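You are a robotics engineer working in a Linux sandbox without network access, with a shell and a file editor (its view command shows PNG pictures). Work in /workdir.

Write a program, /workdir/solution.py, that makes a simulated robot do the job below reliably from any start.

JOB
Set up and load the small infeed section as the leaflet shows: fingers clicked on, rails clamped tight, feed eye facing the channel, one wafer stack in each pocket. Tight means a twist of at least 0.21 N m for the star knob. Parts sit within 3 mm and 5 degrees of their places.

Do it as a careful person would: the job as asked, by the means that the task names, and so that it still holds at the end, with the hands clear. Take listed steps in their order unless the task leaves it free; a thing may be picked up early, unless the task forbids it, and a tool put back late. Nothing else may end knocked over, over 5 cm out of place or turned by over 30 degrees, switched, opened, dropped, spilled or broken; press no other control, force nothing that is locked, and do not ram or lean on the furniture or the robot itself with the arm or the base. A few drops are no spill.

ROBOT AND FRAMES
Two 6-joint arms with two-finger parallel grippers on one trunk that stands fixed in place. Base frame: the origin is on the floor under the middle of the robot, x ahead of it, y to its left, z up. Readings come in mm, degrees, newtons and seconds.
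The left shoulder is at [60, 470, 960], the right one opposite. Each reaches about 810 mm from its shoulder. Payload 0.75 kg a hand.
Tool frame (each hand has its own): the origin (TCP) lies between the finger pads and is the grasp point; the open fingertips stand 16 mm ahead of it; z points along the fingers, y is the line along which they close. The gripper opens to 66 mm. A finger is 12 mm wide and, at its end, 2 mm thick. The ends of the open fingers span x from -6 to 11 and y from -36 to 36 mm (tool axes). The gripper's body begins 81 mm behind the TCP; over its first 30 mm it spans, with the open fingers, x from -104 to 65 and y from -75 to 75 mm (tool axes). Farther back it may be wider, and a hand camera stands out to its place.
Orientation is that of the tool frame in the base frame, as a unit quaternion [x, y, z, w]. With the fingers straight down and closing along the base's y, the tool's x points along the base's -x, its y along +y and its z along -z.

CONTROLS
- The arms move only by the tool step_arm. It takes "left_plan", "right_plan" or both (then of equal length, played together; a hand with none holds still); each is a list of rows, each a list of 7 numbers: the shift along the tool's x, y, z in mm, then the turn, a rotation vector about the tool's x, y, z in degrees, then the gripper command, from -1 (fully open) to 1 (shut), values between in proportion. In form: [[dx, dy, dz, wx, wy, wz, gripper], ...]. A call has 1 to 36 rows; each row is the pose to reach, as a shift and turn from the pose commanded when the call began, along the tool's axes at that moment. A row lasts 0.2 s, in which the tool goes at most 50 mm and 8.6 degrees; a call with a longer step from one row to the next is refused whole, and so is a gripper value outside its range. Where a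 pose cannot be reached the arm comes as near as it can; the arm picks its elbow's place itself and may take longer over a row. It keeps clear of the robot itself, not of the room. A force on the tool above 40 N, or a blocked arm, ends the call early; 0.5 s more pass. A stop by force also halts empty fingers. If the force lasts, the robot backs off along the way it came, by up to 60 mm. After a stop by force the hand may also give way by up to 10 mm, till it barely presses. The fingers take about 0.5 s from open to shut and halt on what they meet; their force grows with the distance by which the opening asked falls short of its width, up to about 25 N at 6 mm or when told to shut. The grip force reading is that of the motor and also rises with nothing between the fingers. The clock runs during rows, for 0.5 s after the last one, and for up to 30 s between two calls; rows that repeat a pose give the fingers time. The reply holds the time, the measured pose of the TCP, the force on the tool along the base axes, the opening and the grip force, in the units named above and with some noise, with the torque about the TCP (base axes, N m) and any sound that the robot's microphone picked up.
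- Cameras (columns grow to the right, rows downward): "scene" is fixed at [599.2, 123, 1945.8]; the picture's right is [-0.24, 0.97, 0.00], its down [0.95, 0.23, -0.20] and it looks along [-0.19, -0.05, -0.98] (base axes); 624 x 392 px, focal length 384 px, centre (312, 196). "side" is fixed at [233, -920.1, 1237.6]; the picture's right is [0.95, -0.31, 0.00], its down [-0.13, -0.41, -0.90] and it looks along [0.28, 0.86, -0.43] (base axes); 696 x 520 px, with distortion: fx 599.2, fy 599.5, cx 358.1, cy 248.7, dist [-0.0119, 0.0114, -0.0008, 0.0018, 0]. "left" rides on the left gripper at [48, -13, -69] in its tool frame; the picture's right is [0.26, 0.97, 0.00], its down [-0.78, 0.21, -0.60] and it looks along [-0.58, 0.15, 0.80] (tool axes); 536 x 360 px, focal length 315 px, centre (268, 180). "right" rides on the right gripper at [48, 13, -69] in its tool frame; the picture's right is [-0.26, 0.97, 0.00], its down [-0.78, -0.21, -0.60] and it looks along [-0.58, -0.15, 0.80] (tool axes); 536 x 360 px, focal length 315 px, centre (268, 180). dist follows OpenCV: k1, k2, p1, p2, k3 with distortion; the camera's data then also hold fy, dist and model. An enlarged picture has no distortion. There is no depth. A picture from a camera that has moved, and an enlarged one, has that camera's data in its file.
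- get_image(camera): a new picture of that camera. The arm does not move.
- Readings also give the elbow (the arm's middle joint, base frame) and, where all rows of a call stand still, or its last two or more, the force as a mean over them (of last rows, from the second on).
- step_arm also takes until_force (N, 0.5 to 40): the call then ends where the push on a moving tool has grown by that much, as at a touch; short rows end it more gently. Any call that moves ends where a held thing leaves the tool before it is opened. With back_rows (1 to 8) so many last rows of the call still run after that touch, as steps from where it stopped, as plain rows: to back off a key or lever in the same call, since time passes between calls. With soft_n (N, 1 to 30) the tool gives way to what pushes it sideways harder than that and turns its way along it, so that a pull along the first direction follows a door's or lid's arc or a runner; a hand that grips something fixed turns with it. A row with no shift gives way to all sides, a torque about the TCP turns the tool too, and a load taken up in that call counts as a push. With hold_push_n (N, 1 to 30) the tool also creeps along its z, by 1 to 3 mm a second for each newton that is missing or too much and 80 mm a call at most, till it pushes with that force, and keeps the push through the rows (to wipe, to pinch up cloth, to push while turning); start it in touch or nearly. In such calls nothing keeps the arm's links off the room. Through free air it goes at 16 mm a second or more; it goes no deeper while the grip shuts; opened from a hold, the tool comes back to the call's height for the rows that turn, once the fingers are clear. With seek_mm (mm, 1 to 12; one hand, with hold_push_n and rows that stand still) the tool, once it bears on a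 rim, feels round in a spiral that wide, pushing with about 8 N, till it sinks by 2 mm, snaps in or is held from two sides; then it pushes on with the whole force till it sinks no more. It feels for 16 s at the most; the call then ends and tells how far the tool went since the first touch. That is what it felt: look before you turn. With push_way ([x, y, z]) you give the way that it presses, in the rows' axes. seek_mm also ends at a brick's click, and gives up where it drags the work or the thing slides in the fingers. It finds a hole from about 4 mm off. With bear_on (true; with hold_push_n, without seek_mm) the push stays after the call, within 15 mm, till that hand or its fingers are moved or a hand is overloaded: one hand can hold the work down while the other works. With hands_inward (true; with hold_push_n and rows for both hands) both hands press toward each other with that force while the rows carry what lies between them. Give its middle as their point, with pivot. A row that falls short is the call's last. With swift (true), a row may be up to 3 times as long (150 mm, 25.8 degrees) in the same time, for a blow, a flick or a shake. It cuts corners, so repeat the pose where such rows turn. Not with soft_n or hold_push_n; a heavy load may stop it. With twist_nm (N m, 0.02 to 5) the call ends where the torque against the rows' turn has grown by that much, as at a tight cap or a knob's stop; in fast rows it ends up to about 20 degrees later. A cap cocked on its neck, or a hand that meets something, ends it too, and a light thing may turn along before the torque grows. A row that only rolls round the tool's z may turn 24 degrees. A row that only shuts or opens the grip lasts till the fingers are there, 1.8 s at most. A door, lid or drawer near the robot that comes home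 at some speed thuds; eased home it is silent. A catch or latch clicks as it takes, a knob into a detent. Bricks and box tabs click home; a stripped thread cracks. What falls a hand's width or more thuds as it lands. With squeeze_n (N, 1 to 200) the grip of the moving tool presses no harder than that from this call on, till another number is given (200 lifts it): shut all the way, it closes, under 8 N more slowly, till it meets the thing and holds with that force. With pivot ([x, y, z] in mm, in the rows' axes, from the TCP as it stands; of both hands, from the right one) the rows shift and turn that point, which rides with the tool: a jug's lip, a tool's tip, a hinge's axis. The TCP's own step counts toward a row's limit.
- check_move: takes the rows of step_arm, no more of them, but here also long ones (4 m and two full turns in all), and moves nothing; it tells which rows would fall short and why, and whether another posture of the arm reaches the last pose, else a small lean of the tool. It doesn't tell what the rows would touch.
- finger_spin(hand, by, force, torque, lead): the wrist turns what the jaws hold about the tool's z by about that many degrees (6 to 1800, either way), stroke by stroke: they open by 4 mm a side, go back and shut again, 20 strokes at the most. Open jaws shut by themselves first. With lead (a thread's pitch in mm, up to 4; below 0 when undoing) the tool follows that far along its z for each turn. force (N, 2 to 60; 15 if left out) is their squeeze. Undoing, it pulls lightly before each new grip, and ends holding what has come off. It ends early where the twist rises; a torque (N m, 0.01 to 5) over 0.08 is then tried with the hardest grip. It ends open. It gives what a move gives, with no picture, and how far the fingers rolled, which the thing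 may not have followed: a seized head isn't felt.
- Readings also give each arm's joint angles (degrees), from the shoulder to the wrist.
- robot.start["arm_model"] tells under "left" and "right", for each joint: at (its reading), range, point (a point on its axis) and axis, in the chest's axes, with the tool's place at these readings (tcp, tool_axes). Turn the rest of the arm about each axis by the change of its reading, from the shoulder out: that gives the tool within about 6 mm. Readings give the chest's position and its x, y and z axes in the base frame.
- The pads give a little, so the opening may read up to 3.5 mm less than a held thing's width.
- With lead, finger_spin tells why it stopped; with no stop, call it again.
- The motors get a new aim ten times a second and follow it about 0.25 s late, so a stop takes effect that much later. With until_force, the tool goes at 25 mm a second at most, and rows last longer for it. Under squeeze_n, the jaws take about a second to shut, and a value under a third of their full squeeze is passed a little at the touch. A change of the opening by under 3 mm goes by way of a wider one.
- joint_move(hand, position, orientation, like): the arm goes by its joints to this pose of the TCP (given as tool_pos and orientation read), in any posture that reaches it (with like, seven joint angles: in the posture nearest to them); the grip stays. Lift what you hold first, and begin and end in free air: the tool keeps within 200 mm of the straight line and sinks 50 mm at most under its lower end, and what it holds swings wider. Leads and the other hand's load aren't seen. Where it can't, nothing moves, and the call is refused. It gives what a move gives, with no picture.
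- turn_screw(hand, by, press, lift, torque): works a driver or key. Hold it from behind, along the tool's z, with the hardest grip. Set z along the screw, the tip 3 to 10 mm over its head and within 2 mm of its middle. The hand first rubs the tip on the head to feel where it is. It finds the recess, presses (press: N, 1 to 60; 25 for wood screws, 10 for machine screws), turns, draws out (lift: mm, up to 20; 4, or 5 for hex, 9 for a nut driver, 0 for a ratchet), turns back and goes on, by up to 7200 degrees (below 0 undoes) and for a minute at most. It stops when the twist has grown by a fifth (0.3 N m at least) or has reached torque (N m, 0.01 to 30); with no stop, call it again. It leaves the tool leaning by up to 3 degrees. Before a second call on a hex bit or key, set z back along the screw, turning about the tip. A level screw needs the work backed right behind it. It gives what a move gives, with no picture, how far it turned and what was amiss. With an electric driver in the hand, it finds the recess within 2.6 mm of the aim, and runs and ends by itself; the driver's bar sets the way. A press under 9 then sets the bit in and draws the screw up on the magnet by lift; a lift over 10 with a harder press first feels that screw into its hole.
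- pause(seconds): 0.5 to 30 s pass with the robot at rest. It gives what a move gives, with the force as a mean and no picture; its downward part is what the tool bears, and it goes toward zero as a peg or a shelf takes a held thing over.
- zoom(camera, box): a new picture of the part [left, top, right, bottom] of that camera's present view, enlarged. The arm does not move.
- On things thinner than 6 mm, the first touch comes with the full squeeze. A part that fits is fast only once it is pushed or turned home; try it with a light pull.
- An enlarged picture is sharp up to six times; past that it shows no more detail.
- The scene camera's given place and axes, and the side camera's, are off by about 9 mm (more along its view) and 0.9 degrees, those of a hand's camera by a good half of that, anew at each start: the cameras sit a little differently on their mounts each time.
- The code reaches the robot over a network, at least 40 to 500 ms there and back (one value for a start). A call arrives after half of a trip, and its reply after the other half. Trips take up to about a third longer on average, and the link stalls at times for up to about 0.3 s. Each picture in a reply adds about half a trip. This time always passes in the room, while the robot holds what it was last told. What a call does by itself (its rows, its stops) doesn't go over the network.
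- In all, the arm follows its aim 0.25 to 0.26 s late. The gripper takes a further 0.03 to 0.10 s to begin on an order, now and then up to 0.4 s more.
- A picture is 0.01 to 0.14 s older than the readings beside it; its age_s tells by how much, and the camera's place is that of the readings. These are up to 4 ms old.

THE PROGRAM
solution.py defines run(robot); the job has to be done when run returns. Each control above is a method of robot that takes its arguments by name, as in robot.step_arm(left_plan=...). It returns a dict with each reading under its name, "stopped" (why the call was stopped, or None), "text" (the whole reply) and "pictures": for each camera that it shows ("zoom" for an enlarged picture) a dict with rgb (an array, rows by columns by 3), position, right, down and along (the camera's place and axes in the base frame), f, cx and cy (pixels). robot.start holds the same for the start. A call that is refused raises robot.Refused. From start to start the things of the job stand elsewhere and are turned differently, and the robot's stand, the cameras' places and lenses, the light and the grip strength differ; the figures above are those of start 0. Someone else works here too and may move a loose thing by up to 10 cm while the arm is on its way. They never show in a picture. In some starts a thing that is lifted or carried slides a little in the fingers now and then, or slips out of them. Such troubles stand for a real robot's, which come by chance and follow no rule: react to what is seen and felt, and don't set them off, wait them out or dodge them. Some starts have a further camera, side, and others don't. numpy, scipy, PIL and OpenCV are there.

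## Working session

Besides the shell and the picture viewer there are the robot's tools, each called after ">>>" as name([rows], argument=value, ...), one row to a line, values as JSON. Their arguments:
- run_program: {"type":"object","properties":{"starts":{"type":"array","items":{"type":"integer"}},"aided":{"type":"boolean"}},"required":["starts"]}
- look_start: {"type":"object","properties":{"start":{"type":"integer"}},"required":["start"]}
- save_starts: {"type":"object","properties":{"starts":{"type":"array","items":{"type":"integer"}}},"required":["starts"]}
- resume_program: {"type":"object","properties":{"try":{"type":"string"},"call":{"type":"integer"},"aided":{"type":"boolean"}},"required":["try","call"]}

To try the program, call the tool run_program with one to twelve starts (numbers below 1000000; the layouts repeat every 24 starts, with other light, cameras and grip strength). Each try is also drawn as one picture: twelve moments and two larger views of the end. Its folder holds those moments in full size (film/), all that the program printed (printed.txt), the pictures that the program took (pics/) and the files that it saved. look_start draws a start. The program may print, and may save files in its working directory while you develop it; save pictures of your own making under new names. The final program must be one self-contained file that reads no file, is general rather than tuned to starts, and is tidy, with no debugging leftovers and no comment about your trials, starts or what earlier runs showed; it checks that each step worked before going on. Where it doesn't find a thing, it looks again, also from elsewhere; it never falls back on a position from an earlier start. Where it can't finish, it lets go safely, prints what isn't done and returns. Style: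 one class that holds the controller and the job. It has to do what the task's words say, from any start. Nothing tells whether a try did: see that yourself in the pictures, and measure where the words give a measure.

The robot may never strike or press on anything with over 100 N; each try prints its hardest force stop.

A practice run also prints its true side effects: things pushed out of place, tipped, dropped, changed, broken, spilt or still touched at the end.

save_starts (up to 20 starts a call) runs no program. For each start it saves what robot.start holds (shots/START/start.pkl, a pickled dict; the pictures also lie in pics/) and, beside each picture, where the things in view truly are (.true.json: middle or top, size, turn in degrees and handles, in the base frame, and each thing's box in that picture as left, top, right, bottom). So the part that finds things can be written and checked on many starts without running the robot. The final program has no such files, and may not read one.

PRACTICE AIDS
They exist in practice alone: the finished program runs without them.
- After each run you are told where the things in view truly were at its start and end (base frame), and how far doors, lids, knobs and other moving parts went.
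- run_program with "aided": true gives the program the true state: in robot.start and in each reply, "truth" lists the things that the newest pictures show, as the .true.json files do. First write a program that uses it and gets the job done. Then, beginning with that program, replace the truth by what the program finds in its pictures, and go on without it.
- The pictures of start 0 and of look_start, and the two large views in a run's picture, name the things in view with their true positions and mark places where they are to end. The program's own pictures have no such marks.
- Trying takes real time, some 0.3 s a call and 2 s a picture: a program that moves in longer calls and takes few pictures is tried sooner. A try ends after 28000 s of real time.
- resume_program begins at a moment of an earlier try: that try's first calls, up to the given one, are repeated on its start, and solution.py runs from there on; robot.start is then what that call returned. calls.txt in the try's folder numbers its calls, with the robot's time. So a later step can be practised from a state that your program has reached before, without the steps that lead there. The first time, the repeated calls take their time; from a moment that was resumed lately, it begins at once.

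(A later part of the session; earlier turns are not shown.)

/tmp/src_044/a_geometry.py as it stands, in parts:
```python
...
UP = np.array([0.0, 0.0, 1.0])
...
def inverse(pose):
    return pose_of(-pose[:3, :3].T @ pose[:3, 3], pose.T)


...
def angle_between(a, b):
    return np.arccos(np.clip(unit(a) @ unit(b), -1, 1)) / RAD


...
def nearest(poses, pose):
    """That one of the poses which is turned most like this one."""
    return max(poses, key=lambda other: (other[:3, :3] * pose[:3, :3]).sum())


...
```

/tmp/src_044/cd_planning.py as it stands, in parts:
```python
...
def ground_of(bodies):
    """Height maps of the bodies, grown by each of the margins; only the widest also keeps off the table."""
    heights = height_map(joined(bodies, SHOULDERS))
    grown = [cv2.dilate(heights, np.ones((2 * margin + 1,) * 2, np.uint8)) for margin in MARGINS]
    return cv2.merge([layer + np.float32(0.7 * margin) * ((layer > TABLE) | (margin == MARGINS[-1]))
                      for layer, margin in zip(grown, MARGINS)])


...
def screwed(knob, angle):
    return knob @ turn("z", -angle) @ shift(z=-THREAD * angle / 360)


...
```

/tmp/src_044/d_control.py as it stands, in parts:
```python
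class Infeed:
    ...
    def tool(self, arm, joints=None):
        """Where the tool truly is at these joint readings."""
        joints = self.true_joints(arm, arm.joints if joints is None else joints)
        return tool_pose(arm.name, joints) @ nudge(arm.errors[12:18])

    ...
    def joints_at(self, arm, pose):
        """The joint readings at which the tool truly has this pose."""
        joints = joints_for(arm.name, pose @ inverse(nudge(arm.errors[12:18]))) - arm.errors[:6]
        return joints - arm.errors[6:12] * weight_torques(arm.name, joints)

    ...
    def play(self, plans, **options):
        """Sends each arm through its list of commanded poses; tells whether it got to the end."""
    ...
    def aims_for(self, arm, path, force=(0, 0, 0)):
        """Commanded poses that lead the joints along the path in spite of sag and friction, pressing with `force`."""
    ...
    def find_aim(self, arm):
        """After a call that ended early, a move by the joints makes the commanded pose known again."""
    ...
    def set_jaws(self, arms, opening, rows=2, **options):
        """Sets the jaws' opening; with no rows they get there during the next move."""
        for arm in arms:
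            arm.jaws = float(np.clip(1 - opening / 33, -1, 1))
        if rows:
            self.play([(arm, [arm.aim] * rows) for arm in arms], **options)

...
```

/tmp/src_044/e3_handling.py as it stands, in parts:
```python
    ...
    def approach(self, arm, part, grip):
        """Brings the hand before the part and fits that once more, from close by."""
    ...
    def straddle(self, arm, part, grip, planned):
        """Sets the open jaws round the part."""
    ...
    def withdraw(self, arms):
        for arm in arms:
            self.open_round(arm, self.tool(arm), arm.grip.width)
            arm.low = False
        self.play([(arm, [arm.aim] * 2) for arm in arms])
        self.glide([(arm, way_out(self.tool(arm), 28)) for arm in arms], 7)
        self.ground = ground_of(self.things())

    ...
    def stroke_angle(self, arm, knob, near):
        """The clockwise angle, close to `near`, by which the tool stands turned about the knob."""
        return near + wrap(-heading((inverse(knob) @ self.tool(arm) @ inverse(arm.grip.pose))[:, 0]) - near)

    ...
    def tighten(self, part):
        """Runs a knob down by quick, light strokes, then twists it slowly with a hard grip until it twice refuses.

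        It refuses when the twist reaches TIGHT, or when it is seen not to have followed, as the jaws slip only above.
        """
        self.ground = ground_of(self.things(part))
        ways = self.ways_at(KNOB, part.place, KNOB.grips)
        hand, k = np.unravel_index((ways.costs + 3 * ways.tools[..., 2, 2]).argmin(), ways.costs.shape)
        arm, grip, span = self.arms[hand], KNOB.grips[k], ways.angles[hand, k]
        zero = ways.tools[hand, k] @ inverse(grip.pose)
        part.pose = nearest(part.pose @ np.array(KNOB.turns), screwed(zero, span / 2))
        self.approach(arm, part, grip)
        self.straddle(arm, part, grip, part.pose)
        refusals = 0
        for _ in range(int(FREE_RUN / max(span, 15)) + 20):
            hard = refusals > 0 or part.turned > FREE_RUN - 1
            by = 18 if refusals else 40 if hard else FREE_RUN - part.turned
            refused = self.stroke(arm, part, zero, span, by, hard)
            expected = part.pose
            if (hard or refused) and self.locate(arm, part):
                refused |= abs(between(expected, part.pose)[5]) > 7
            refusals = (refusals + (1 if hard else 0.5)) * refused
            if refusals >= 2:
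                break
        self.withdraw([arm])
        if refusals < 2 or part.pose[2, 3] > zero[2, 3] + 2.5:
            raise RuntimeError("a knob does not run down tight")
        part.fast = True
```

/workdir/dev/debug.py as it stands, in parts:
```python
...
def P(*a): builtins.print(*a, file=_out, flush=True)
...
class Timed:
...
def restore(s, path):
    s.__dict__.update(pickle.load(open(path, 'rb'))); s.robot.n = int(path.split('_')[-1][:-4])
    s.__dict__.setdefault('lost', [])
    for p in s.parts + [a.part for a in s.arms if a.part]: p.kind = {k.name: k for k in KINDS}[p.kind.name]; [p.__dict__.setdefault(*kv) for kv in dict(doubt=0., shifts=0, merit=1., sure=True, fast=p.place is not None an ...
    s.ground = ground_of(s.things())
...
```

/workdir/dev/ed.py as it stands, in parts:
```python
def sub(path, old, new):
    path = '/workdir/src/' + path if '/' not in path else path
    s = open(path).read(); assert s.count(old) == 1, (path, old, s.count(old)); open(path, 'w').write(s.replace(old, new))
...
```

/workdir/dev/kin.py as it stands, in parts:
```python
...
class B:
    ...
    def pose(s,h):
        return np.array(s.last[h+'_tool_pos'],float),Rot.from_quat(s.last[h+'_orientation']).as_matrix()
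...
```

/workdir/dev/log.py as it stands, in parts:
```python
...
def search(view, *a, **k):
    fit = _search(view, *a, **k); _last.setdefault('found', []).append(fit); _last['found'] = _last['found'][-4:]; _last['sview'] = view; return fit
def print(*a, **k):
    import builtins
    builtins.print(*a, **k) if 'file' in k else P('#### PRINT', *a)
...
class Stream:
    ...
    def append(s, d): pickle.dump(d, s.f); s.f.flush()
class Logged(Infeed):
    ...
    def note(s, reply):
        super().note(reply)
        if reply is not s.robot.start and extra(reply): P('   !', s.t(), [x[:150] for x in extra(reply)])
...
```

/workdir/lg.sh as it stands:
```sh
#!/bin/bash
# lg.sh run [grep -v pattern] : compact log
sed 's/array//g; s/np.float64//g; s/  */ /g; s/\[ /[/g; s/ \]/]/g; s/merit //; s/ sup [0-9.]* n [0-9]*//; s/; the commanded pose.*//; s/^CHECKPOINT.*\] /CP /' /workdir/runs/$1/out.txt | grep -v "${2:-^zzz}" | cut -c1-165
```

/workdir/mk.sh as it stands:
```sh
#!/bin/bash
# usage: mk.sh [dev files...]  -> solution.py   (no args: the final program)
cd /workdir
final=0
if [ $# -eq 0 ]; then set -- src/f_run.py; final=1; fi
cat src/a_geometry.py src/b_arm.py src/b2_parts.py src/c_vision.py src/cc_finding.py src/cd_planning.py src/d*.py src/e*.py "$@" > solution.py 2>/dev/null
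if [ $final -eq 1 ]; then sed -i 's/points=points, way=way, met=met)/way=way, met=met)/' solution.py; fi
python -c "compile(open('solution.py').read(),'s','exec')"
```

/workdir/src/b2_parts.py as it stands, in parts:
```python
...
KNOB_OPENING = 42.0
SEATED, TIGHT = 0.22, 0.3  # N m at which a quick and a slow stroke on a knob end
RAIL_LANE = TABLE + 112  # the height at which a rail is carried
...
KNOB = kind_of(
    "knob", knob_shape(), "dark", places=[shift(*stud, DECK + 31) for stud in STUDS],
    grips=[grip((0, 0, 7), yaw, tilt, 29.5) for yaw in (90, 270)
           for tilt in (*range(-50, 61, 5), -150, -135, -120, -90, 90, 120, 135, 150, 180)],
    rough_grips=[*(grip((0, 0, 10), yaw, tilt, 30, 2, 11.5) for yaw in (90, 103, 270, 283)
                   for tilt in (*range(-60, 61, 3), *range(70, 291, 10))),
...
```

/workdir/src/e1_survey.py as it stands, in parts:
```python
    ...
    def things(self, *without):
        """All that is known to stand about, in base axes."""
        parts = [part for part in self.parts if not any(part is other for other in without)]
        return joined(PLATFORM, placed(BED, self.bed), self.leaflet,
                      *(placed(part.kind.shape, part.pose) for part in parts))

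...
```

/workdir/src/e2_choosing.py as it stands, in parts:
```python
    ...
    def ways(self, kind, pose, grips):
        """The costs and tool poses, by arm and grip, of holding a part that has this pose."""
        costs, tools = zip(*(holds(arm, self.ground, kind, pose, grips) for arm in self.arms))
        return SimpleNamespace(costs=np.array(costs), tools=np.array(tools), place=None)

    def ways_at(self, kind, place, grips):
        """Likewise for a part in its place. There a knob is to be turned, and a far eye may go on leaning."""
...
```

>>> resume_program(try="042_start26", call=788, aided=true)

```text
start 26: the program ran to its end; ended at 2219 s after 183 calls; force stops 0; side effects: none; picture: runs/050_start26/film.png
truly, at the start (base frame, mm): short guide rail middle [336.0, -1.0, 749.0], turned -90.0 degrees; short guide rail middle [423.0, -38.0, 749.0], turned -92.0 degrees; small wafer stack middle [565.0, -372.0, 764.0], turned -90.0 degrees; small wafer stack middle [611.0, -519.0, 764.0], turned -176.0 degrees; small wafer stack middle [698.0, -343.0, 764.0], turned -91.0 degrees; small wafer stack middle [312.0, -407.0, 764.0], turned -8.0 degrees; small wafer stack middle [490.0, -386.0, 764.0], turned -69.0 degrees; small wafer stack middle [442.0, -514.0, 764.0], turned 99.0 degrees; pusher finger middle [472.0, 491.0, 764.0], turned 123.0 degrees; pusher finger middle [484.0, 411.0, 764.0], turned 65.0 degrees; pusher finger middle [392.0, 376.0, 764.0], turned 81.0 degrees; pusher finger middle [586.0, 373.0, 764.0], turned -126.0 degrees; pusher finger middle [313.0, 335.0, 764.0], turned 8.0 degrees; pusher finger middle [586.0, 309.0, 764.0], turned 8.0 degrees; pusher finger middle [556.0, 522.0, 764.0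], turned -145.0 degrees; star knob middle [340.0, 381.0, 753.0], turned 88.0 degrees
truly, at the end (base frame, mm): short guide rail middle [601.0, -19.0, 795.0], turned -90.0 degrees; short guide rail middle [508.0, -20.0, 795.0], turned -90.0 degrees; small wafer stack middle [565.0, -372.0, 764.0], turned -90.0 degrees; small wafer stack middle [611.0, -519.0, 764.0], turned -176.0 degrees; small wafer stack middle [698.0, -343.0, 764.0], turned -91.0 degrees; small wafer stack middle [312.0, -407.0, 764.0], turned -8.0 degrees; small wafer stack middle [490.0, -386.0, 764.0], turned -69.0 degrees; small wafer stack middle [442.0, -514.0, 764.0], turned 99.0 degrees; pusher finger middle [555.0, 214.0, 795.0], turned 90.0 degrees; pusher finger middle [555.0, 136.0, 795.0], turned 90.0 degrees; pusher finger middle [555.0, -20.0, 795.0], turned -89.0 degrees; pusher finger middle [555.0, 58.0, 795.0], turned -90.0 degrees; pusher finger middle [555.0, -254.0, 795.0], turned -90.0 degrees; pusher finger middle [555.0, -98.0, 795.0], turned -90.0 degrees; pusher finger middle [555.0, -176.0, 795.0], turned 90.0 degrees; star knob middle [508.0, -176.0, 817.0], turned 158.0 degrees
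```

```bash
cd /workdir; grep -E "UNDO|Error|RESUMED" runs/050_start26/out.txt; cp dev/final_046.py solution.py
```

```text
UNDO 0 span 102.85714285714286 turned 2163 1:0.35 3:0.28 5:0.28 7:0.27 8:0.39 11:0.30 13:0.22 15:0.24 17:0.24 19:0.25 21:0.14 23:0.18 25:0.14 27:0.15 29:0.18 31:0.01 33:0.10 33:0.01 31:-0.03 29:0.05 27:-0.10 25:-0.14 23:-0.12 20:-0.14 19:-0.19 17:-0.25 15:-0.18 12:-0.22 10:-0.24 9:-0.27 7:-0.31 5:-0.32 3:-0.27 1:-0.33 -1:-0.34
UNDO 1 span 128.57142857142858 turned 2184 1:0.24 2:0.26 4:0.23 6:0.20 9:0.09 11:0.11 12:0.09 15:0.09 17:0.11 19:0.06 21:0.13 23:0.15 25:0.13 27:0.11 29:0.11 31:0.13 33:0.13 33:-0.14 31:-0.15 29:-0.12 27:-0.07 25:-0.14 23:-0.12 21:-0.10 19:-0.09 17:-0.11 15:-0.08 13:0.07 11:-0.13 10:-0.16 8:-0.15 6:-0.30 4:-0.26 2:-0.24 0:-0.33
UNDO 2 span 308.57142857142856 turned 2183 0:0.25 2:0.29 4:0.26 6:0.19 9:0.20 11:0.17 12:0.15 15:0.16 17:0.13 19:0.12 21:0.12 23:0.08 25:0.10 27:0.05 29:0.08 31:0.09 33:0.07 33:0.08 31:-0.09 29:-0.11 27:-0.03 25:-0.10 23:-0.08 21:-0.07 19:-0.10 17:-0.17 16:-0.18 13:-0.12 11:-0.17 10:-0.20 8:-0.31 6:-0.21 4:-0.22 2:-0.36 0:-0.34
UNDO 3 span 308.57142857142856 turned 2186 0:0.38 2:0.37 5:0.32 6:0.28 8:0.30 11:0.19 13:0.19 15:0.14 17:0.10 19:0.15 21:0.05 23:0.09 25:0.02 27:0.06 29:0.12 31:0.10 33:0.05 33:-0.07 31:-0.12 29:-0.09 27:-0.08 25:-0.06 24:-0.12 22:-0.12 19:-0.11 18:-0.16 15:-0.17 14:-0.17 11:-0.18 10:-0.27 8:-0.31 6:-0.31 5:-0.39 2:-0.38 1:-0.38
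```

```bash
cd /workdir; cat > /tmp/e.py <<'E'
exec(open('/workdir/dev/ed.py').read())
sub('b2_parts.py', "SEATED, TIGHT = 0.22, 0.3  #", "SEATED, TIGHT = 0.22, 0.55  #")
sub('e3_handling.py', "if refusals >= 2:", "if refusals >= 3:")
sub('e3_handling.py', "if refusals < 2 or", "if refusals < 3 or")
sub('e3_handling.py', "then twists it slowly with a hard grip until it twice refuses.", "then twists it slowly with a hard grip until it thrice refuses.")
E
python /tmp/e.py; cat > dev/undo.py <<'E'

def undo(s, part, back=True, far=45):
    s.ground = ground_of(s.things(part)); ways = s.ways_at(KNOB, part.place, KNOB.grips)
    hand, k = np.unravel_index((ways.costs + 3 * ways.tools[..., 2, 2]).argmin(), ways.costs.shape)
    arm, grip, span = s.arms[hand], KNOB.grips[k], ways.angles[hand, k]; zero = ways.tools[hand, k] @ inverse(grip.pose)
    part.pose = nearest(part.pose @ np.array(KNOB.turns), screwed(zero, min(span - 10, span / 2 + 20)))
    s.approach(arm, part, grip); s.straddle(arm, part, grip, part.pose); knob = part.pose
    s.set_jaws([arm], 0, 3, squeeze_n=200); out = []
    for a in np.r_[np.arange(-1.5, -far, -2), np.arange(2 - far, 1, 2) if back else []]:
        s.play([(arm, s.aims_for(arm, [s.joints_at(arm, screwed(knob, a) @ grip.pose)]) * (5 if back else 1))])
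        T, F = (np.array(s.reply[arm.name + n]) for n in ('_torque', '_force'))
        out.append((s.stroke_angle(arm, knob, a), (T + np.cross((s.tool(arm) - knob)[:3, 3] / 1000, F))[2]))
    if back: P('UNDO', part.place, 'span %.0f tilt %.0f grip %s |' % (span, angle_between(grip.pose[:3, 2], -UP), s.reply[arm.name + '_gripper_force']), ' '.join('%.1f:%.2f' % (-a, -t) for a, t in out))
    part.pose = screwed(knob, out[-1][0]); s.withdraw([arm])
E
cat > dev/undo_run.py <<'E'
def run(robot):
    s = Logged(Timed(robot)); reply = s.reply
    restore(s, '/workdir/runs/042_start29/cp_1043.pkl' if reply['time_s'] > 2000 else '/workdir/runs/042_start26/cp_871.pkl'); s.note(reply)
    for a in s.arms: a.aim_known = False; a.resting = False; a.low = False; a.jaws = max(-1, 1 - a.opening / 33); s.find_aim(a)
    for part in [p for p in s.parts if p.kind is KNOB]:
        try: undo(s, part, False); s.tighten(part); undo(s, part)
        except Exception: P(traceback.format_exc())
E
cat > dev/t54.py <<'E'
import sys,re,numpy as np,cv2,glob
tiles=[]
for d in sorted(sum((glob.glob('runs/'+a) for a in sys.argv[1:]),[])):
    seq=[];stop=''
    for l in open(d+'/out.txt'):
        if '!' in l and 'torque' in l: stop='T'
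        if 'crack' in l or 'Error' in l: print(l[:150])
        m=re.search(r'swing \[.*?\] (-?\d+)\.\.(-?\d+) -> (-?\d+) pace ([\d.]+) z ([\d.]+).* (-?[\d.]+)$',l)
        if m:
            if float(m[4])==3: seq.append('%d%s'%(int(m[3])-int(m[1]),stop))
            stop=''
        if l.startswith('UNDO'):
            a,t=np.array([x.split(':') for x in l.split('|')[1].split()],float).T; k=a.argmax(); sg=np.where(np.arange(len(a))<=k,1.,-1); ok=(abs(np.arange(len(a))-k-1)>1)&(np.arange(len(a))>0)
            best=min(((np.linalg.norm(A@c-t[ok]),a0,c) for a0 in np.arange(4,42,.5) for A in [np.c_[sg*np.maximum(a0-a,0),sg,a*0+1,a][ok]] for c in [np.linalg.lstsq(A,t[ok],rcond=None)[0]]),key=lambda r:r[0])
            print(d[5:],l.split('|')[0][5:],'angle %.0f net %.2f friction %.2f rms %.2f'%(best[1],best[1]*best[2][0],best[2][1],best[0]/np.sqrt(ok.sum())),*seq[-5:]); seq=[]
E
python dev/t54.py 'none'; ./mk.sh dev/debug.py dev/log.py dev/undo.py dev/undo_run.py; sed -i 's/^\(UNDO.*turned [0-9]*\) /\1 | /' runs/050_start26/out.txt; python dev/t54.py '050*'
```

```text
050_start26 0 span 102.85714285714286 turned 2163  angle 37 net 0.34 friction 0.02 rms 0.04
050_start26 1 span 128.57142857142858 turned 2184  angle 12 net 0.21 friction 0.10 rms 0.04
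050_start26 2 span 308.57142857142856 turned 2183  angle 22 net 0.22 friction 0.08 rms 0.03
050_start26 3 span 308.57142857142856 turned 2186  angle 20 net 0.32 friction 0.08 rms 0.03
```

>>> resume_program(try="042_start26", call=788, aided=true)

```text
start 26: the program ran to its end; ended at 2736 s after 470 calls; force stops 0; side effects: none; picture: runs/051_start26/film.png
truly, at the start (base frame, mm): short guide rail middle [336.0, -1.0, 749.0], turned -90.0 degrees; short guide rail middle [423.0, -38.0, 749.0], turned -92.0 degrees; small wafer stack middle [565.0, -372.0, 764.0], turned -90.0 degrees; small wafer stack middle [611.0, -519.0, 764.0], turned -176.0 degrees; small wafer stack middle [698.0, -343.0, 764.0], turned -91.0 degrees; small wafer stack middle [312.0, -407.0, 764.0], turned -8.0 degrees; small wafer stack middle [490.0, -386.0, 764.0], turned -69.0 degrees; small wafer stack middle [442.0, -514.0, 764.0], turned 99.0 degrees; pusher finger middle [472.0, 491.0, 764.0], turned 123.0 degrees; pusher finger middle [484.0, 411.0, 764.0], turned 65.0 degrees; pusher finger middle [392.0, 376.0, 764.0], turned 81.0 degrees; pusher finger middle [586.0, 373.0, 764.0], turned -126.0 degrees; pusher finger middle [313.0, 335.0, 764.0], turned 8.0 degrees; pusher finger middle [586.0, 309.0, 764.0], turned 8.0 degrees; pusher finger middle [556.0, 522.0, 764.0], turned -145.0 degrees; star knob middle [340.0, 381.0, 753.0], turned 88.0 degrees
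truly, at the end (base frame, mm): short guide rail middle [601.0, -19.0, 795.0], turned -90.0 degrees; short guide rail middle [508.0, -20.0, 795.0], turned -90.0 degrees; small wafer stack middle [565.0, -372.0, 764.0], turned -90.0 degrees; small wafer stack middle [611.0, -519.0, 764.0], turned -176.0 degrees; small wafer stack middle [698.0, -343.0, 764.0], turned -91.0 degrees; small wafer stack middle [312.0, -407.0, 764.0], turned -8.0 degrees; small wafer stack middle [490.0, -386.0, 764.0], turned -69.0 degrees; small wafer stack middle [442.0, -514.0, 764.0], turned 99.0 degrees; pusher finger middle [555.0, 214.0, 795.0], turned 90.0 degrees; pusher finger middle [555.0, 136.0, 795.0], turned 90.0 degrees; pusher finger middle [555.0, -20.0, 795.0], turned -89.0 degrees; pusher finger middle [555.0, 58.0, 795.0], turned -90.0 degrees; pusher finger middle [555.0, -254.0, 795.0], turned -90.0 degrees; pusher finger middle [555.0, -98.0, 795.0], turned -90.0 degrees; pusher finger middle [555.0, -176.0, 795.0], turned 90.0 degrees; star knob middle [508.0, -176.0, 817.0], turned 155.0 degrees
```

```bash
cd /workdir; python dev/t54.py '051*'; ./lg.sh 051_start26 | grep -v -E "UNDO|torque grew" | tail -22 | cut -c1-170
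```

```text
051_start26 0 span 103 tilt 35 grip 33.3  angle 42 net -0.08 friction 0.26 rms 0.04 40 40 18 18
051_start26 1 span 129 tilt 30 grip 33.1  angle 19 net 0.34 friction 0.12 rms 0.03 40 40 18 18
051_start26 2 span 309 tilt 0 grip 33.0  angle 24 net 0.42 friction 0.09 rms 0.03 40 40 18 18
051_start26 3 span 309 tilt 0 grip 32.6  angle 26 net 0.44 friction 0.08 rms 0.04 40 40 18 18
 locate v018 l knob True 0.94 [508.8 134.7 817.3] yaw 127.6 tilt 0.5 moved [-0. 0.2 -0.] OFF [-0.1 0.3 0.8] yaw 127.9 tilt 0.5
 swing [1162 2408] 155..173 -> 173 pace 3.0 z 78.0 [-1. 1.9 -1.] 28.9 32.7 0.34
 locate v019 l knob True 0.90 [508.9 134.5 817.3] yaw 125.1 tilt 0.5 moved [0.1 -0.2 0.1] OFF [-0. 0.1 0.9] yaw 125.4 tilt 0.5
 swing [1167 2418] 157..175 -> 175 pace 3.0 z 78.1 [-0.6 1.9 0.] 28.9 32.9 0.21
 locate v020 l knob True 0.90 [508.9 134.5 817.4] yaw 124.3 tilt 0.5 moved [0. 0. 0.2] OFF [0. 0.1 1.] yaw 124.6 tilt 0.5
 withdraw [1171 2425] [42.1] [(43.5, 42.9)]
 locate v021 l knob True 0.90 [508.9 134.5 817.1] yaw -133.1 tilt 0.5 moved [-0. -0. -0.3] OFF [-0. 0.1 0.7] yaw -132.8 tilt 0.5
 withdraw [1226 2526] [28.9] [(43.5, 43.7)]
 locate v022 r knob True 0.88 [507.1 -177.7 817.4] yaw -49.0 tilt 0.3 moved [-0.3 0. 0.4] TRUE d [-0.9 -1.7 0.4] -0.2 t0 OFF [-0.2 -0.2 1.] yaw -48.7 tilt 0.3
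 withdraw [1258 2574] [28.5] [(43.5, 43.7)]
 locate v023 r knob True 0.86 [507. -177.8 817.2] yaw -57.8 tilt 0.3 moved [-0.1 -0. -0.3] TRUE d [-1. -1.8 -0.8] -0.6 t0 OFF [-0.3 -0.2 0.8] yaw -57.5 tilt 0.3
 swing [1267 2596] 135..175 -> 175 pace 3.0 z 77.9 [0.5 1.3 0.4] 28.5 33.3 0.4
 locate v024 r knob True 0.93 [507.4 -177.6 817.] yaw -96.8 tilt 0.4 moved [0.4 0.2 -0.1] TRUE d [-0.6 -1.6 -0.] -0.7 t0 OFF [0.1 -0. 0.6] yaw -96.5 tilt 0.4
 swing [1272 2610] 148..188 -> 188 pace 3.0 z 77.7 [0.3 0.6 0.5] 28.9 33.0 0.48
 locate v025 r knob True 0.90 [507.5 -177.5 816.8] yaw -156.8 tilt 0.4 moved [0.1 0.1 0.] TRUE d [-0.5 -1.5 -0.2] -1.2 t0 OFF [0.2 0.1 0.4] yaw -156.5 tilt 0.4
 swing [1278 2621] 157..175 -> 175 pace 3.0 z 77.6 [-0.5 0.5 1.5] 28.9 32.4 0.28
 locate v026 r knob True 0.89 [507.3 -177.4 816.6] yaw -157.2 tilt 0.5 moved [-0.2 0. -0.2] TRUE d [-0.7 -1.4 -0.4] -0.6 t0 OFF [0. 0.1 0.2] yaw -156.9 tilt 0.4
 swing [1283 2630] 157..175 -> 175 pace 3.0 z 77.4 [-0.9 0.2 0.] 29.2 33.0 0.4
 locate v027 r knob True 0.85 [507.3 -177.5 816.7] yaw -158.5 tilt 0.5 moved [0. -0.1 0.2] TRUE d [-0.7 -1.5 -0.3] -1.0 t0 OFF [0. 0. 0.3] yaw -158.2 tilt 0.5
 withdraw [1287 2637] [42.1] [(43.5, 43.3)]
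 locate v028 r knob True 0.88 [507. -177.7 817.2] yaw -55.2 tilt 0.5 moved [-0.4 -0.2 0.5] TRUE d [-1. -1.7 0.2] -0.5 t0 OFF [-0.3 -0.2 0.8] yaw -54.9 tilt 0.5
 withdraw [1341 2736] [28.9] [(43.5, 43.7)]
```

```bash
cd /workdir && ./lg.sh 051_start26 | grep -v -E "torque grew" | head -32 | sed -E 's/moved .*//; s/True ([0-9.]+) \[.*\] yaw/\1 yaw/' | cut -c1-560; grep -n -B1 -A14 "^def dead_band" src/b_arm.py; grep -n "FRICTION\|^GIVE" src/b_arm.py
```

```text
 locate v001 l knob 0.83 yaw -161.7 tilt 0.6 
 withdraw [904 1932] [28.5] [(43.5, 43.7)]
 locate v002 l knob 0.87 yaw -118.3 tilt 0.7 
 swing [915 1957] 28..68 -> 68 pace 3.0 z 77.1 [1.2 -0.4 0.6] 28.5 32.6 0.04
 locate v003 l knob 0.89 yaw -156.7 tilt 0.6 
 swing [920 1969] 41..81 -> 81 pace 3.0 z 77.5 [0.8 -0.1 0.9] 28.5 33.6 -0.14
 locate v004 l knob 0.85 yaw 139.6 tilt 0.6 
 swing [925 1979] 53..71 -> 71 pace 3.0 z 77.7 [-0.3 0.3 -0.7] 29.2 33.3 0.31
 locate v005 l knob 0.83 yaw 135.0 tilt 0.6 
 swing [930 1988] 58..76 -> 76 pace 3.0 z 77.7 [-0.3 0.5 -0.3] 29.2 32.9 0.15
 locate v006 l knob 0.86 yaw 135.3 tilt 0.6 
 withdraw [934 1995] [42.1] [(43.5, 43.3)]
 locate v007 l knob 0.89 yaw -122.9 tilt 0.6 
UNDO 0 span 103 tilt 35 grip 33.3 | 0.8:0.13 2.6:0.13 4.4:0.18 6.6:0.20 8.3:0.08 10.5:0.23 12.8:0.21 14.7:0.21 16.3:0.21 18.7:0.25 21.2:0.13 22.9:0.21 24.8:0.24 26.7
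 withdraw [987 2094] [28.9] [(43.5, 44.1)]
 locate v008 r knob 0.91 yaw -75.9 tilt 0.2 
 withdraw [1019 2142] [28.5] [(43.5, 43.7)]
 locate v009 r knob 0.91 yaw -86.0 tilt 0.3 
 swing [1029 2165] 60..100 -> 100 pace 3.0 z 78.1 [0.3 0.8 -0.6] 28.9 33.5 0.5
 locate v010 r knob 0.89 yaw -124.6 tilt 0.2 
 swing [1034 2177] 47..87 -> 87 pace 3.0 z 77.2 [0.6 -0.1 -0.3] 28.9 32.8 0.39
 locate v011 r knob 0.92 yaw 175.9 tilt 0.2 
 swing [1040 2188] 55..73 -> 73 pace 3.0 z 77.6 [-0.4 -0.1 -0.8] 29.2 33.4 0.22
 locate v012 r knob 0.91 yaw 172.8 tilt 0.3 
 swing [1046 2199] 58..76 -> 76 pace 3.0 z 77.8 [-0.6 -0.1 -1.2] 28.9 33.9 0.13
 locate v013 r knob 0.88 yaw 172.2 tilt 0.4 
 withdraw [1050 2206] [42.1] [(43.5, 43.3)]
 locate v014 r knob 0.90 yaw -83.8 tilt 0.3 
UNDO 1 span 129 tilt 30 grip 33.1 | 0.5:0.30 2.5:0.33 4.0:0.34 6.2:0.35 8.0:0.31 10.4:0.27 12.4:0.21 14.3:0.18 15.8:0.21 18.5:0.12 20.7:0.08 22.6:0.07 24.7:0.04 26.5
 withdraw [1104 2305] [28.9] [(43.5, 44.1)]
 locate v015 l knob 0.92 yaw -174.3 tilt 0.5 
 withdraw [1139 2360] [28.5] [(43.5, 43.7)]
83-
84:def dead_band(hand, joints):
85-    """A joint rests anywhere in a band round its command: the band's middle (the sag) and its half width."""
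86-    torques = weight_torques(hand, joints)
87-    return (torques * [0, 0.184, 0.1, 0.7, 0.33, 0],
88-            np.array([0.13, 0.5 + 0.085 * abs(torques[1]), 0.37, 0.17, 0.24, 0.17]))
89-
90-
91-def jaw_lines(opening):
92-    """The jaws' edges that the hand's own camera sees, in the tool frame."""
93-    lines = ([[-17, 4.25, -28], [-1.5, -0.05, 14.9], [8.2, 0.07, 15.15]], [[8.2, 1.8, 15.15], [16.95, 20.55, -28]],
94-             [[-7.1, 4.3, -28], [2, 1.85, -2.5], [7.1, 4.3, -28]])
95-    return joined(*(outline((np.array(line) + [0, opening / 2, 0]) * [1, side, 1], -UP, False)
96-                    for line in lines for side in (-1, 1)))
97-
98-
16:GIVE = np.array([0.3, 0.27, 0.22, 2.0, 0.8, 2.0])  # degrees by which each joint yields to 1 N m
```

```bash
cd /workdir && ls && cat mk.sh && ls src dev runs | head -150
```

```text
dev
lg.sh
mk.sh
old
pics
runs
shots
show.sh
solution.py
src
start0
tmp
tools_m.py
#!/bin/bash
# usage: mk.sh [dev files...]  -> solution.py   (no args: the final program)
cd /workdir
final=0
if [ $# -eq 0 ]; then set -- src/f_run.py; final=1; fi
cat src/a_geometry.py src/b_arm.py src/b2_parts.py src/c_vision.py src/cc_finding.py src/cd_planning.py src/d*.py src/e*.py "$@" > solution.py 2>/dev/null
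if [ $final -eq 1 ]; then sed -i 's/points=points, way=way, met=met)/way=way, met=met)/' solution.py; fi
python -c "compile(open('solution.py').read(),'s','exec')"
dev:
base0.py
bed0.py
bundle.py
bundle2.py
debug.py
drop.py
e1.py
e2.py
ed.py
endcheck.py
eye.py
final_046.py
full.py
kin.py
lean.py
load.py
log.py
o.py
r.py
r_rails.py
rough.py
s1.py
s2.py
slip.py
slip2.py
t1.py
t10.py
t11.py
t12.py
t13.py
t14.py
t15.py
t16.py
t17.py
t18.py
t19.py
t2.py
t20.py
t21.py
t22.py
t23.py
t24.py
t25.py
t26.py
t27.py
t28.py
t29.py
t3.py
t30.py
t31.py
t32.py
t33.py
t34.py
t35.py
t36.py
t37.py
t38.py
t39.py
t4.py
t40.py
t41.py
t42.py
t43.py
t44.py
t45.py
t46.py
t47.py
t48.py
t49.py
t5.py
t50.py
t51.py
t52.py
t53.py
t54.py
t6.py
t7.py
t8.py
t9.py
undo.py
undo_run.py
unused.py
x1.py
x2.py
x3.py
x4.py
x5.py
x6.py

runs:
002_start0
003_start0
004_start0
005_start0
006_start0
007_start0
007_start12
007_start15
007_start6
008_start0
009_start0
009_start5
009_start9
010_start0
010_start5
010_start9
011_start0
012_start6
013_start6
014_start6
015_start6
016_start6
017_start6
018_start0
018_start1
018_start12
018_start15
019_start0
020_start0
021_start1
021_start15
021_start7
022_start7
023_start7
024_start1
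025_start1
026_start1
027_start1
028_start0
028_start10
028_start12
028_start17
028_start2
028_start3
028_start6
028_start9
029_start0
030_start0
031_start0
032_start1
033_start0
034_start10
034_start11
034_start13
034_start14
034_start16
034_start3
034_start4
034_start5
```

```bash
cd /workdir && cat dev/undo.py dev/undo_run.py dev/full.py dev/t54.py; grep -n "def stroke" -A75 src/e3_handling.py
```

```text
def undo(s, part, back=True, far=45):
    s.ground = ground_of(s.things(part)); ways = s.ways_at(KNOB, part.place, KNOB.grips)
    hand, k = np.unravel_index((ways.costs + 3 * ways.tools[..., 2, 2]).argmin(), ways.costs.shape)
    arm, grip, span = s.arms[hand], KNOB.grips[k], ways.angles[hand, k]; zero = ways.tools[hand, k] @ inverse(grip.pose)
    part.pose = nearest(part.pose @ np.array(KNOB.turns), screwed(zero, min(span - 10, span / 2 + 20)))
    s.approach(arm, part, grip); s.straddle(arm, part, grip, part.pose); knob = part.pose
    s.set_jaws([arm], 0, 3, squeeze_n=200); out = []
    for a in np.r_[np.arange(-1.5, -far, -2), np.arange(2 - far, 1, 2) if back else []]:
        s.play([(arm, s.aims_for(arm, [s.joints_at(arm, screwed(knob, a) @ grip.pose)]) * (5 if back else 1))])
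        T, F = (np.array(s.reply[arm.name + n]) for n in ('_torque', '_force'))
        out.append((s.stroke_angle(arm, knob, a), (T + np.cross((s.tool(arm) - knob)[:3, 3] / 1000, F))[2]))
    if back: P('UNDO', part.place, 'span %.0f tilt %.0f grip %s |' % (span, angle_between(grip.pose[:3, 2], -UP), s.reply[arm.name + '_gripper_force']), ' '.join('%.1f:%.2f' % (-a, -t) for a, t in out))
    part.pose = screwed(knob, out[-1][0]); s.withdraw([arm])
def run(robot):
    s = Logged(Timed(robot)); reply = s.reply
    restore(s, '/workdir/runs/042_start29/cp_1043.pkl' if reply['time_s'] > 2000 else '/workdir/runs/042_start26/cp_871.pkl'); s.note(reply)
    for a in s.arms: a.aim_known = False; a.resting = False; a.low = False; a.jaws = max(-1, 1 - a.opening / 33); s.find_aim(a)
    for part in [p for p in s.parts if p.kind is KNOB]:
        try: undo(s, part, False); s.tighten(part); undo(s, part)
        except Exception: P(traceback.format_exc())

def run(robot):
    s = Logged(Timed(robot)); P(time.strftime('%X'))
    try:
        if robot.start['time_s'] > 1: resume(s)
        else: s.prepare()
        s.work(); s.finish()
    except Exception: P(traceback.format_exc())
    s.dump(); P(time.strftime('%X'), s.undone())
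import sys,re,numpy as np,cv2,glob
tiles=[]
for d in sorted(sum((glob.glob('runs/'+a) for a in sys.argv[1:]),[])):
    seq=[];stop=''
    for l in open(d+'/out.txt'):
        if '!' in l and 'torque' in l: stop='T'
        if 'crack' in l or 'Error' in l: print(l[:150])
        m=re.search(r'swing \[.*?\] (-?\d+)\.\.(-?\d+) -> (-?\d+) pace ([\d.]+) z ([\d.]+).* (-?[\d.]+)$',l)
        if m:
            if float(m[4])==3: seq.append('%d%s'%(int(m[3])-int(m[1]),stop))
            stop=''
        if l.startswith('UNDO'):
            a,t=np.array([x.split(':') for x in l.split('|')[1].split()],float).T; k=a.argmax(); sg=np.where(np.arange(len(a))<=k,1.,-1); ok=(abs(np.arange(len(a))-k-1)>1)&(np.arange(len(a))>0)
            best=min(((np.linalg.norm(A@c-t[ok]),a0,c) for a0 in np.arange(4,42,.5) for A in [np.c_[sg*np.maximum(a0-a,0),sg,a*0+1,a][ok]] for c in [np.linalg.lstsq(A,t[ok],rcond=None)[0]]),key=lambda r:r[0])
            print(d[5:],l.split('|')[0][5:],'angle %.0f net %.2f friction %.2f rms %.2f'%(best[1],best[1]*best[2][0],best[2][1],best[0]/np.sqrt(ok.sum())),*seq[-5:]); seq=[]
207:    def stroke_angle(self, arm, knob, near):
208-        """The clockwise angle, close to `near`, by which the tool stands turned about the knob."""
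209-        return near + wrap(-heading((inverse(knob) @ self.tool(arm) @ inverse(arm.grip.pose))[:, 0]) - near)
210-
211-    def swing(self, arm, knob, start, end, pace, **options):
212-        """Turns the tool about a knob between two clockwise angles, following its thread; gives the angle reached."""
213-        angles = np.linspace(start, end, int(abs(end - start) / pace) + 2)[1:]
214-        path = [self.joints_at(arm, screwed(knob, angle) @ arm.grip.pose) for angle in angles]
215-        if self.follow((arm, path), swift=bool(pace > 8), **options):
216-            return end
217-        return self.stroke_angle(arm, knob, (start + end) / 2)
218-
219-    def start_thread(self, knob):
220-        """Gives the knob its first turn on the stud while still holding it; gives its new pose."""
221-        arm = self.holders()[0]
222-        angle = np.clip(strokes(arm, self.ground, knob, [arm.grip])[0][0] - NOTCH, NOTCH, 4 * NOTCH)
223-        arm.part.turned = self.swing(arm, knob, 0, angle, 7, twist_nm=TIGHT)
224-        return screwed(knob, arm.part.turned)
225-
226:    def stroke(self, arm, part, zero, span, by, hard):
227-        """Grips the knob, turns it by up to so many degrees and lets go; the tool keeps within `span` of `zero`."""
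228-        knob, quick = lifted(zero, part.pose[2, 3]), 5.2 / max(abs(arm.grip.pose[2, 0]), 0.26)
229-        start = (3 - heading((inverse(knob) @ part.pose)[:, 0])) % NOTCH - 3
230-        start += NOTCH * max(0, (span - by - start + NOTCH) // (2 * NOTCH))
231-        knob = knob @ shift(z=THREAD * start / 360)
232-        self.swing(arm, knob, self.stroke_angle(arm, knob, span / 2), start, quick)
233-        tool = screwed(knob, start) @ arm.grip.pose
234-        self.settle([(arm, tool)], (1.2, 1.2, 2) if hard else (2, 2, 3.5))
235-        if distance(self.tool(arm), tool) > 12:
236-            raise RuntimeError(f"the {arm.name} hand did not get round the knob again")
237-        self.set_jaws([arm], 0 if hard else 25.5, 1, squeeze_n=KNOB.squeeze)
238-        end = self.swing(arm, knob, start, min(start + by, max(span, start + 15)), 3 if hard else quick,
239-                         twist_nm=TIGHT if hard else SEATED)
240-        resisted = "torque" in self.stopped
241-        part.pose, part.turned = screwed(part.pose, end - start), part.turned + end - start
242-        self.set_jaws([arm], KNOB_OPENING, 1)
243-        return resisted
244-
245-    def tighten(self, part):
246-        """Runs a knob down by quick, light strokes, then twists it slowly with a hard grip until it thrice refuses.
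247-
248-        It refuses when the twist reaches TIGHT, or when it is seen not to have followed, as the jaws slip only above.
249-        """
250-        self.ground = ground_of(self.things(part))
251-        ways = self.ways_at(KNOB, part.place, KNOB.grips)
252-        hand, k = np.unravel_index((ways.costs + 3 * ways.tools[..., 2, 2]).argmin(), ways.costs.shape)
253-        arm, grip, span = self.arms[hand], KNOB.grips[k], ways.angles[hand, k]
254-        zero = ways.tools[hand, k] @ inverse(grip.pose)
255-        part.pose = nearest(part.pose @ np.array(KNOB.turns), screwed(zero, span / 2))
256-        self.approach(arm, part, grip)
257-        self.straddle(arm, part, grip, part.pose)
258-        refusals = 0
259-        for _ in range(int(FREE_RUN / max(span, 15)) + 20):
260-            hard = refusals > 0 or part.turned > FREE_RUN - 1
261-            by = 18 if refusals else 40 if hard else FREE_RUN - part.turned
262-            refused = self.stroke(arm, part, zero, span, by, hard)
263-            expected = part.pose
264-            if (hard or refused) and self.locate(arm, part):
265-                refused |= abs(between(expected, part.pose)[5]) > 7
266-            refusals = (refusals + (1 if hard else 0.5)) * refused
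267-            if refusals >= 3:
268-                break
269-        self.withdraw([arm])
270-        if refusals < 3 or part.pose[2, 3] > zero[2, 3] + 2.5:
271-            raise RuntimeError("a knob does not run down tight")
272-        part.fast = True
273-
```

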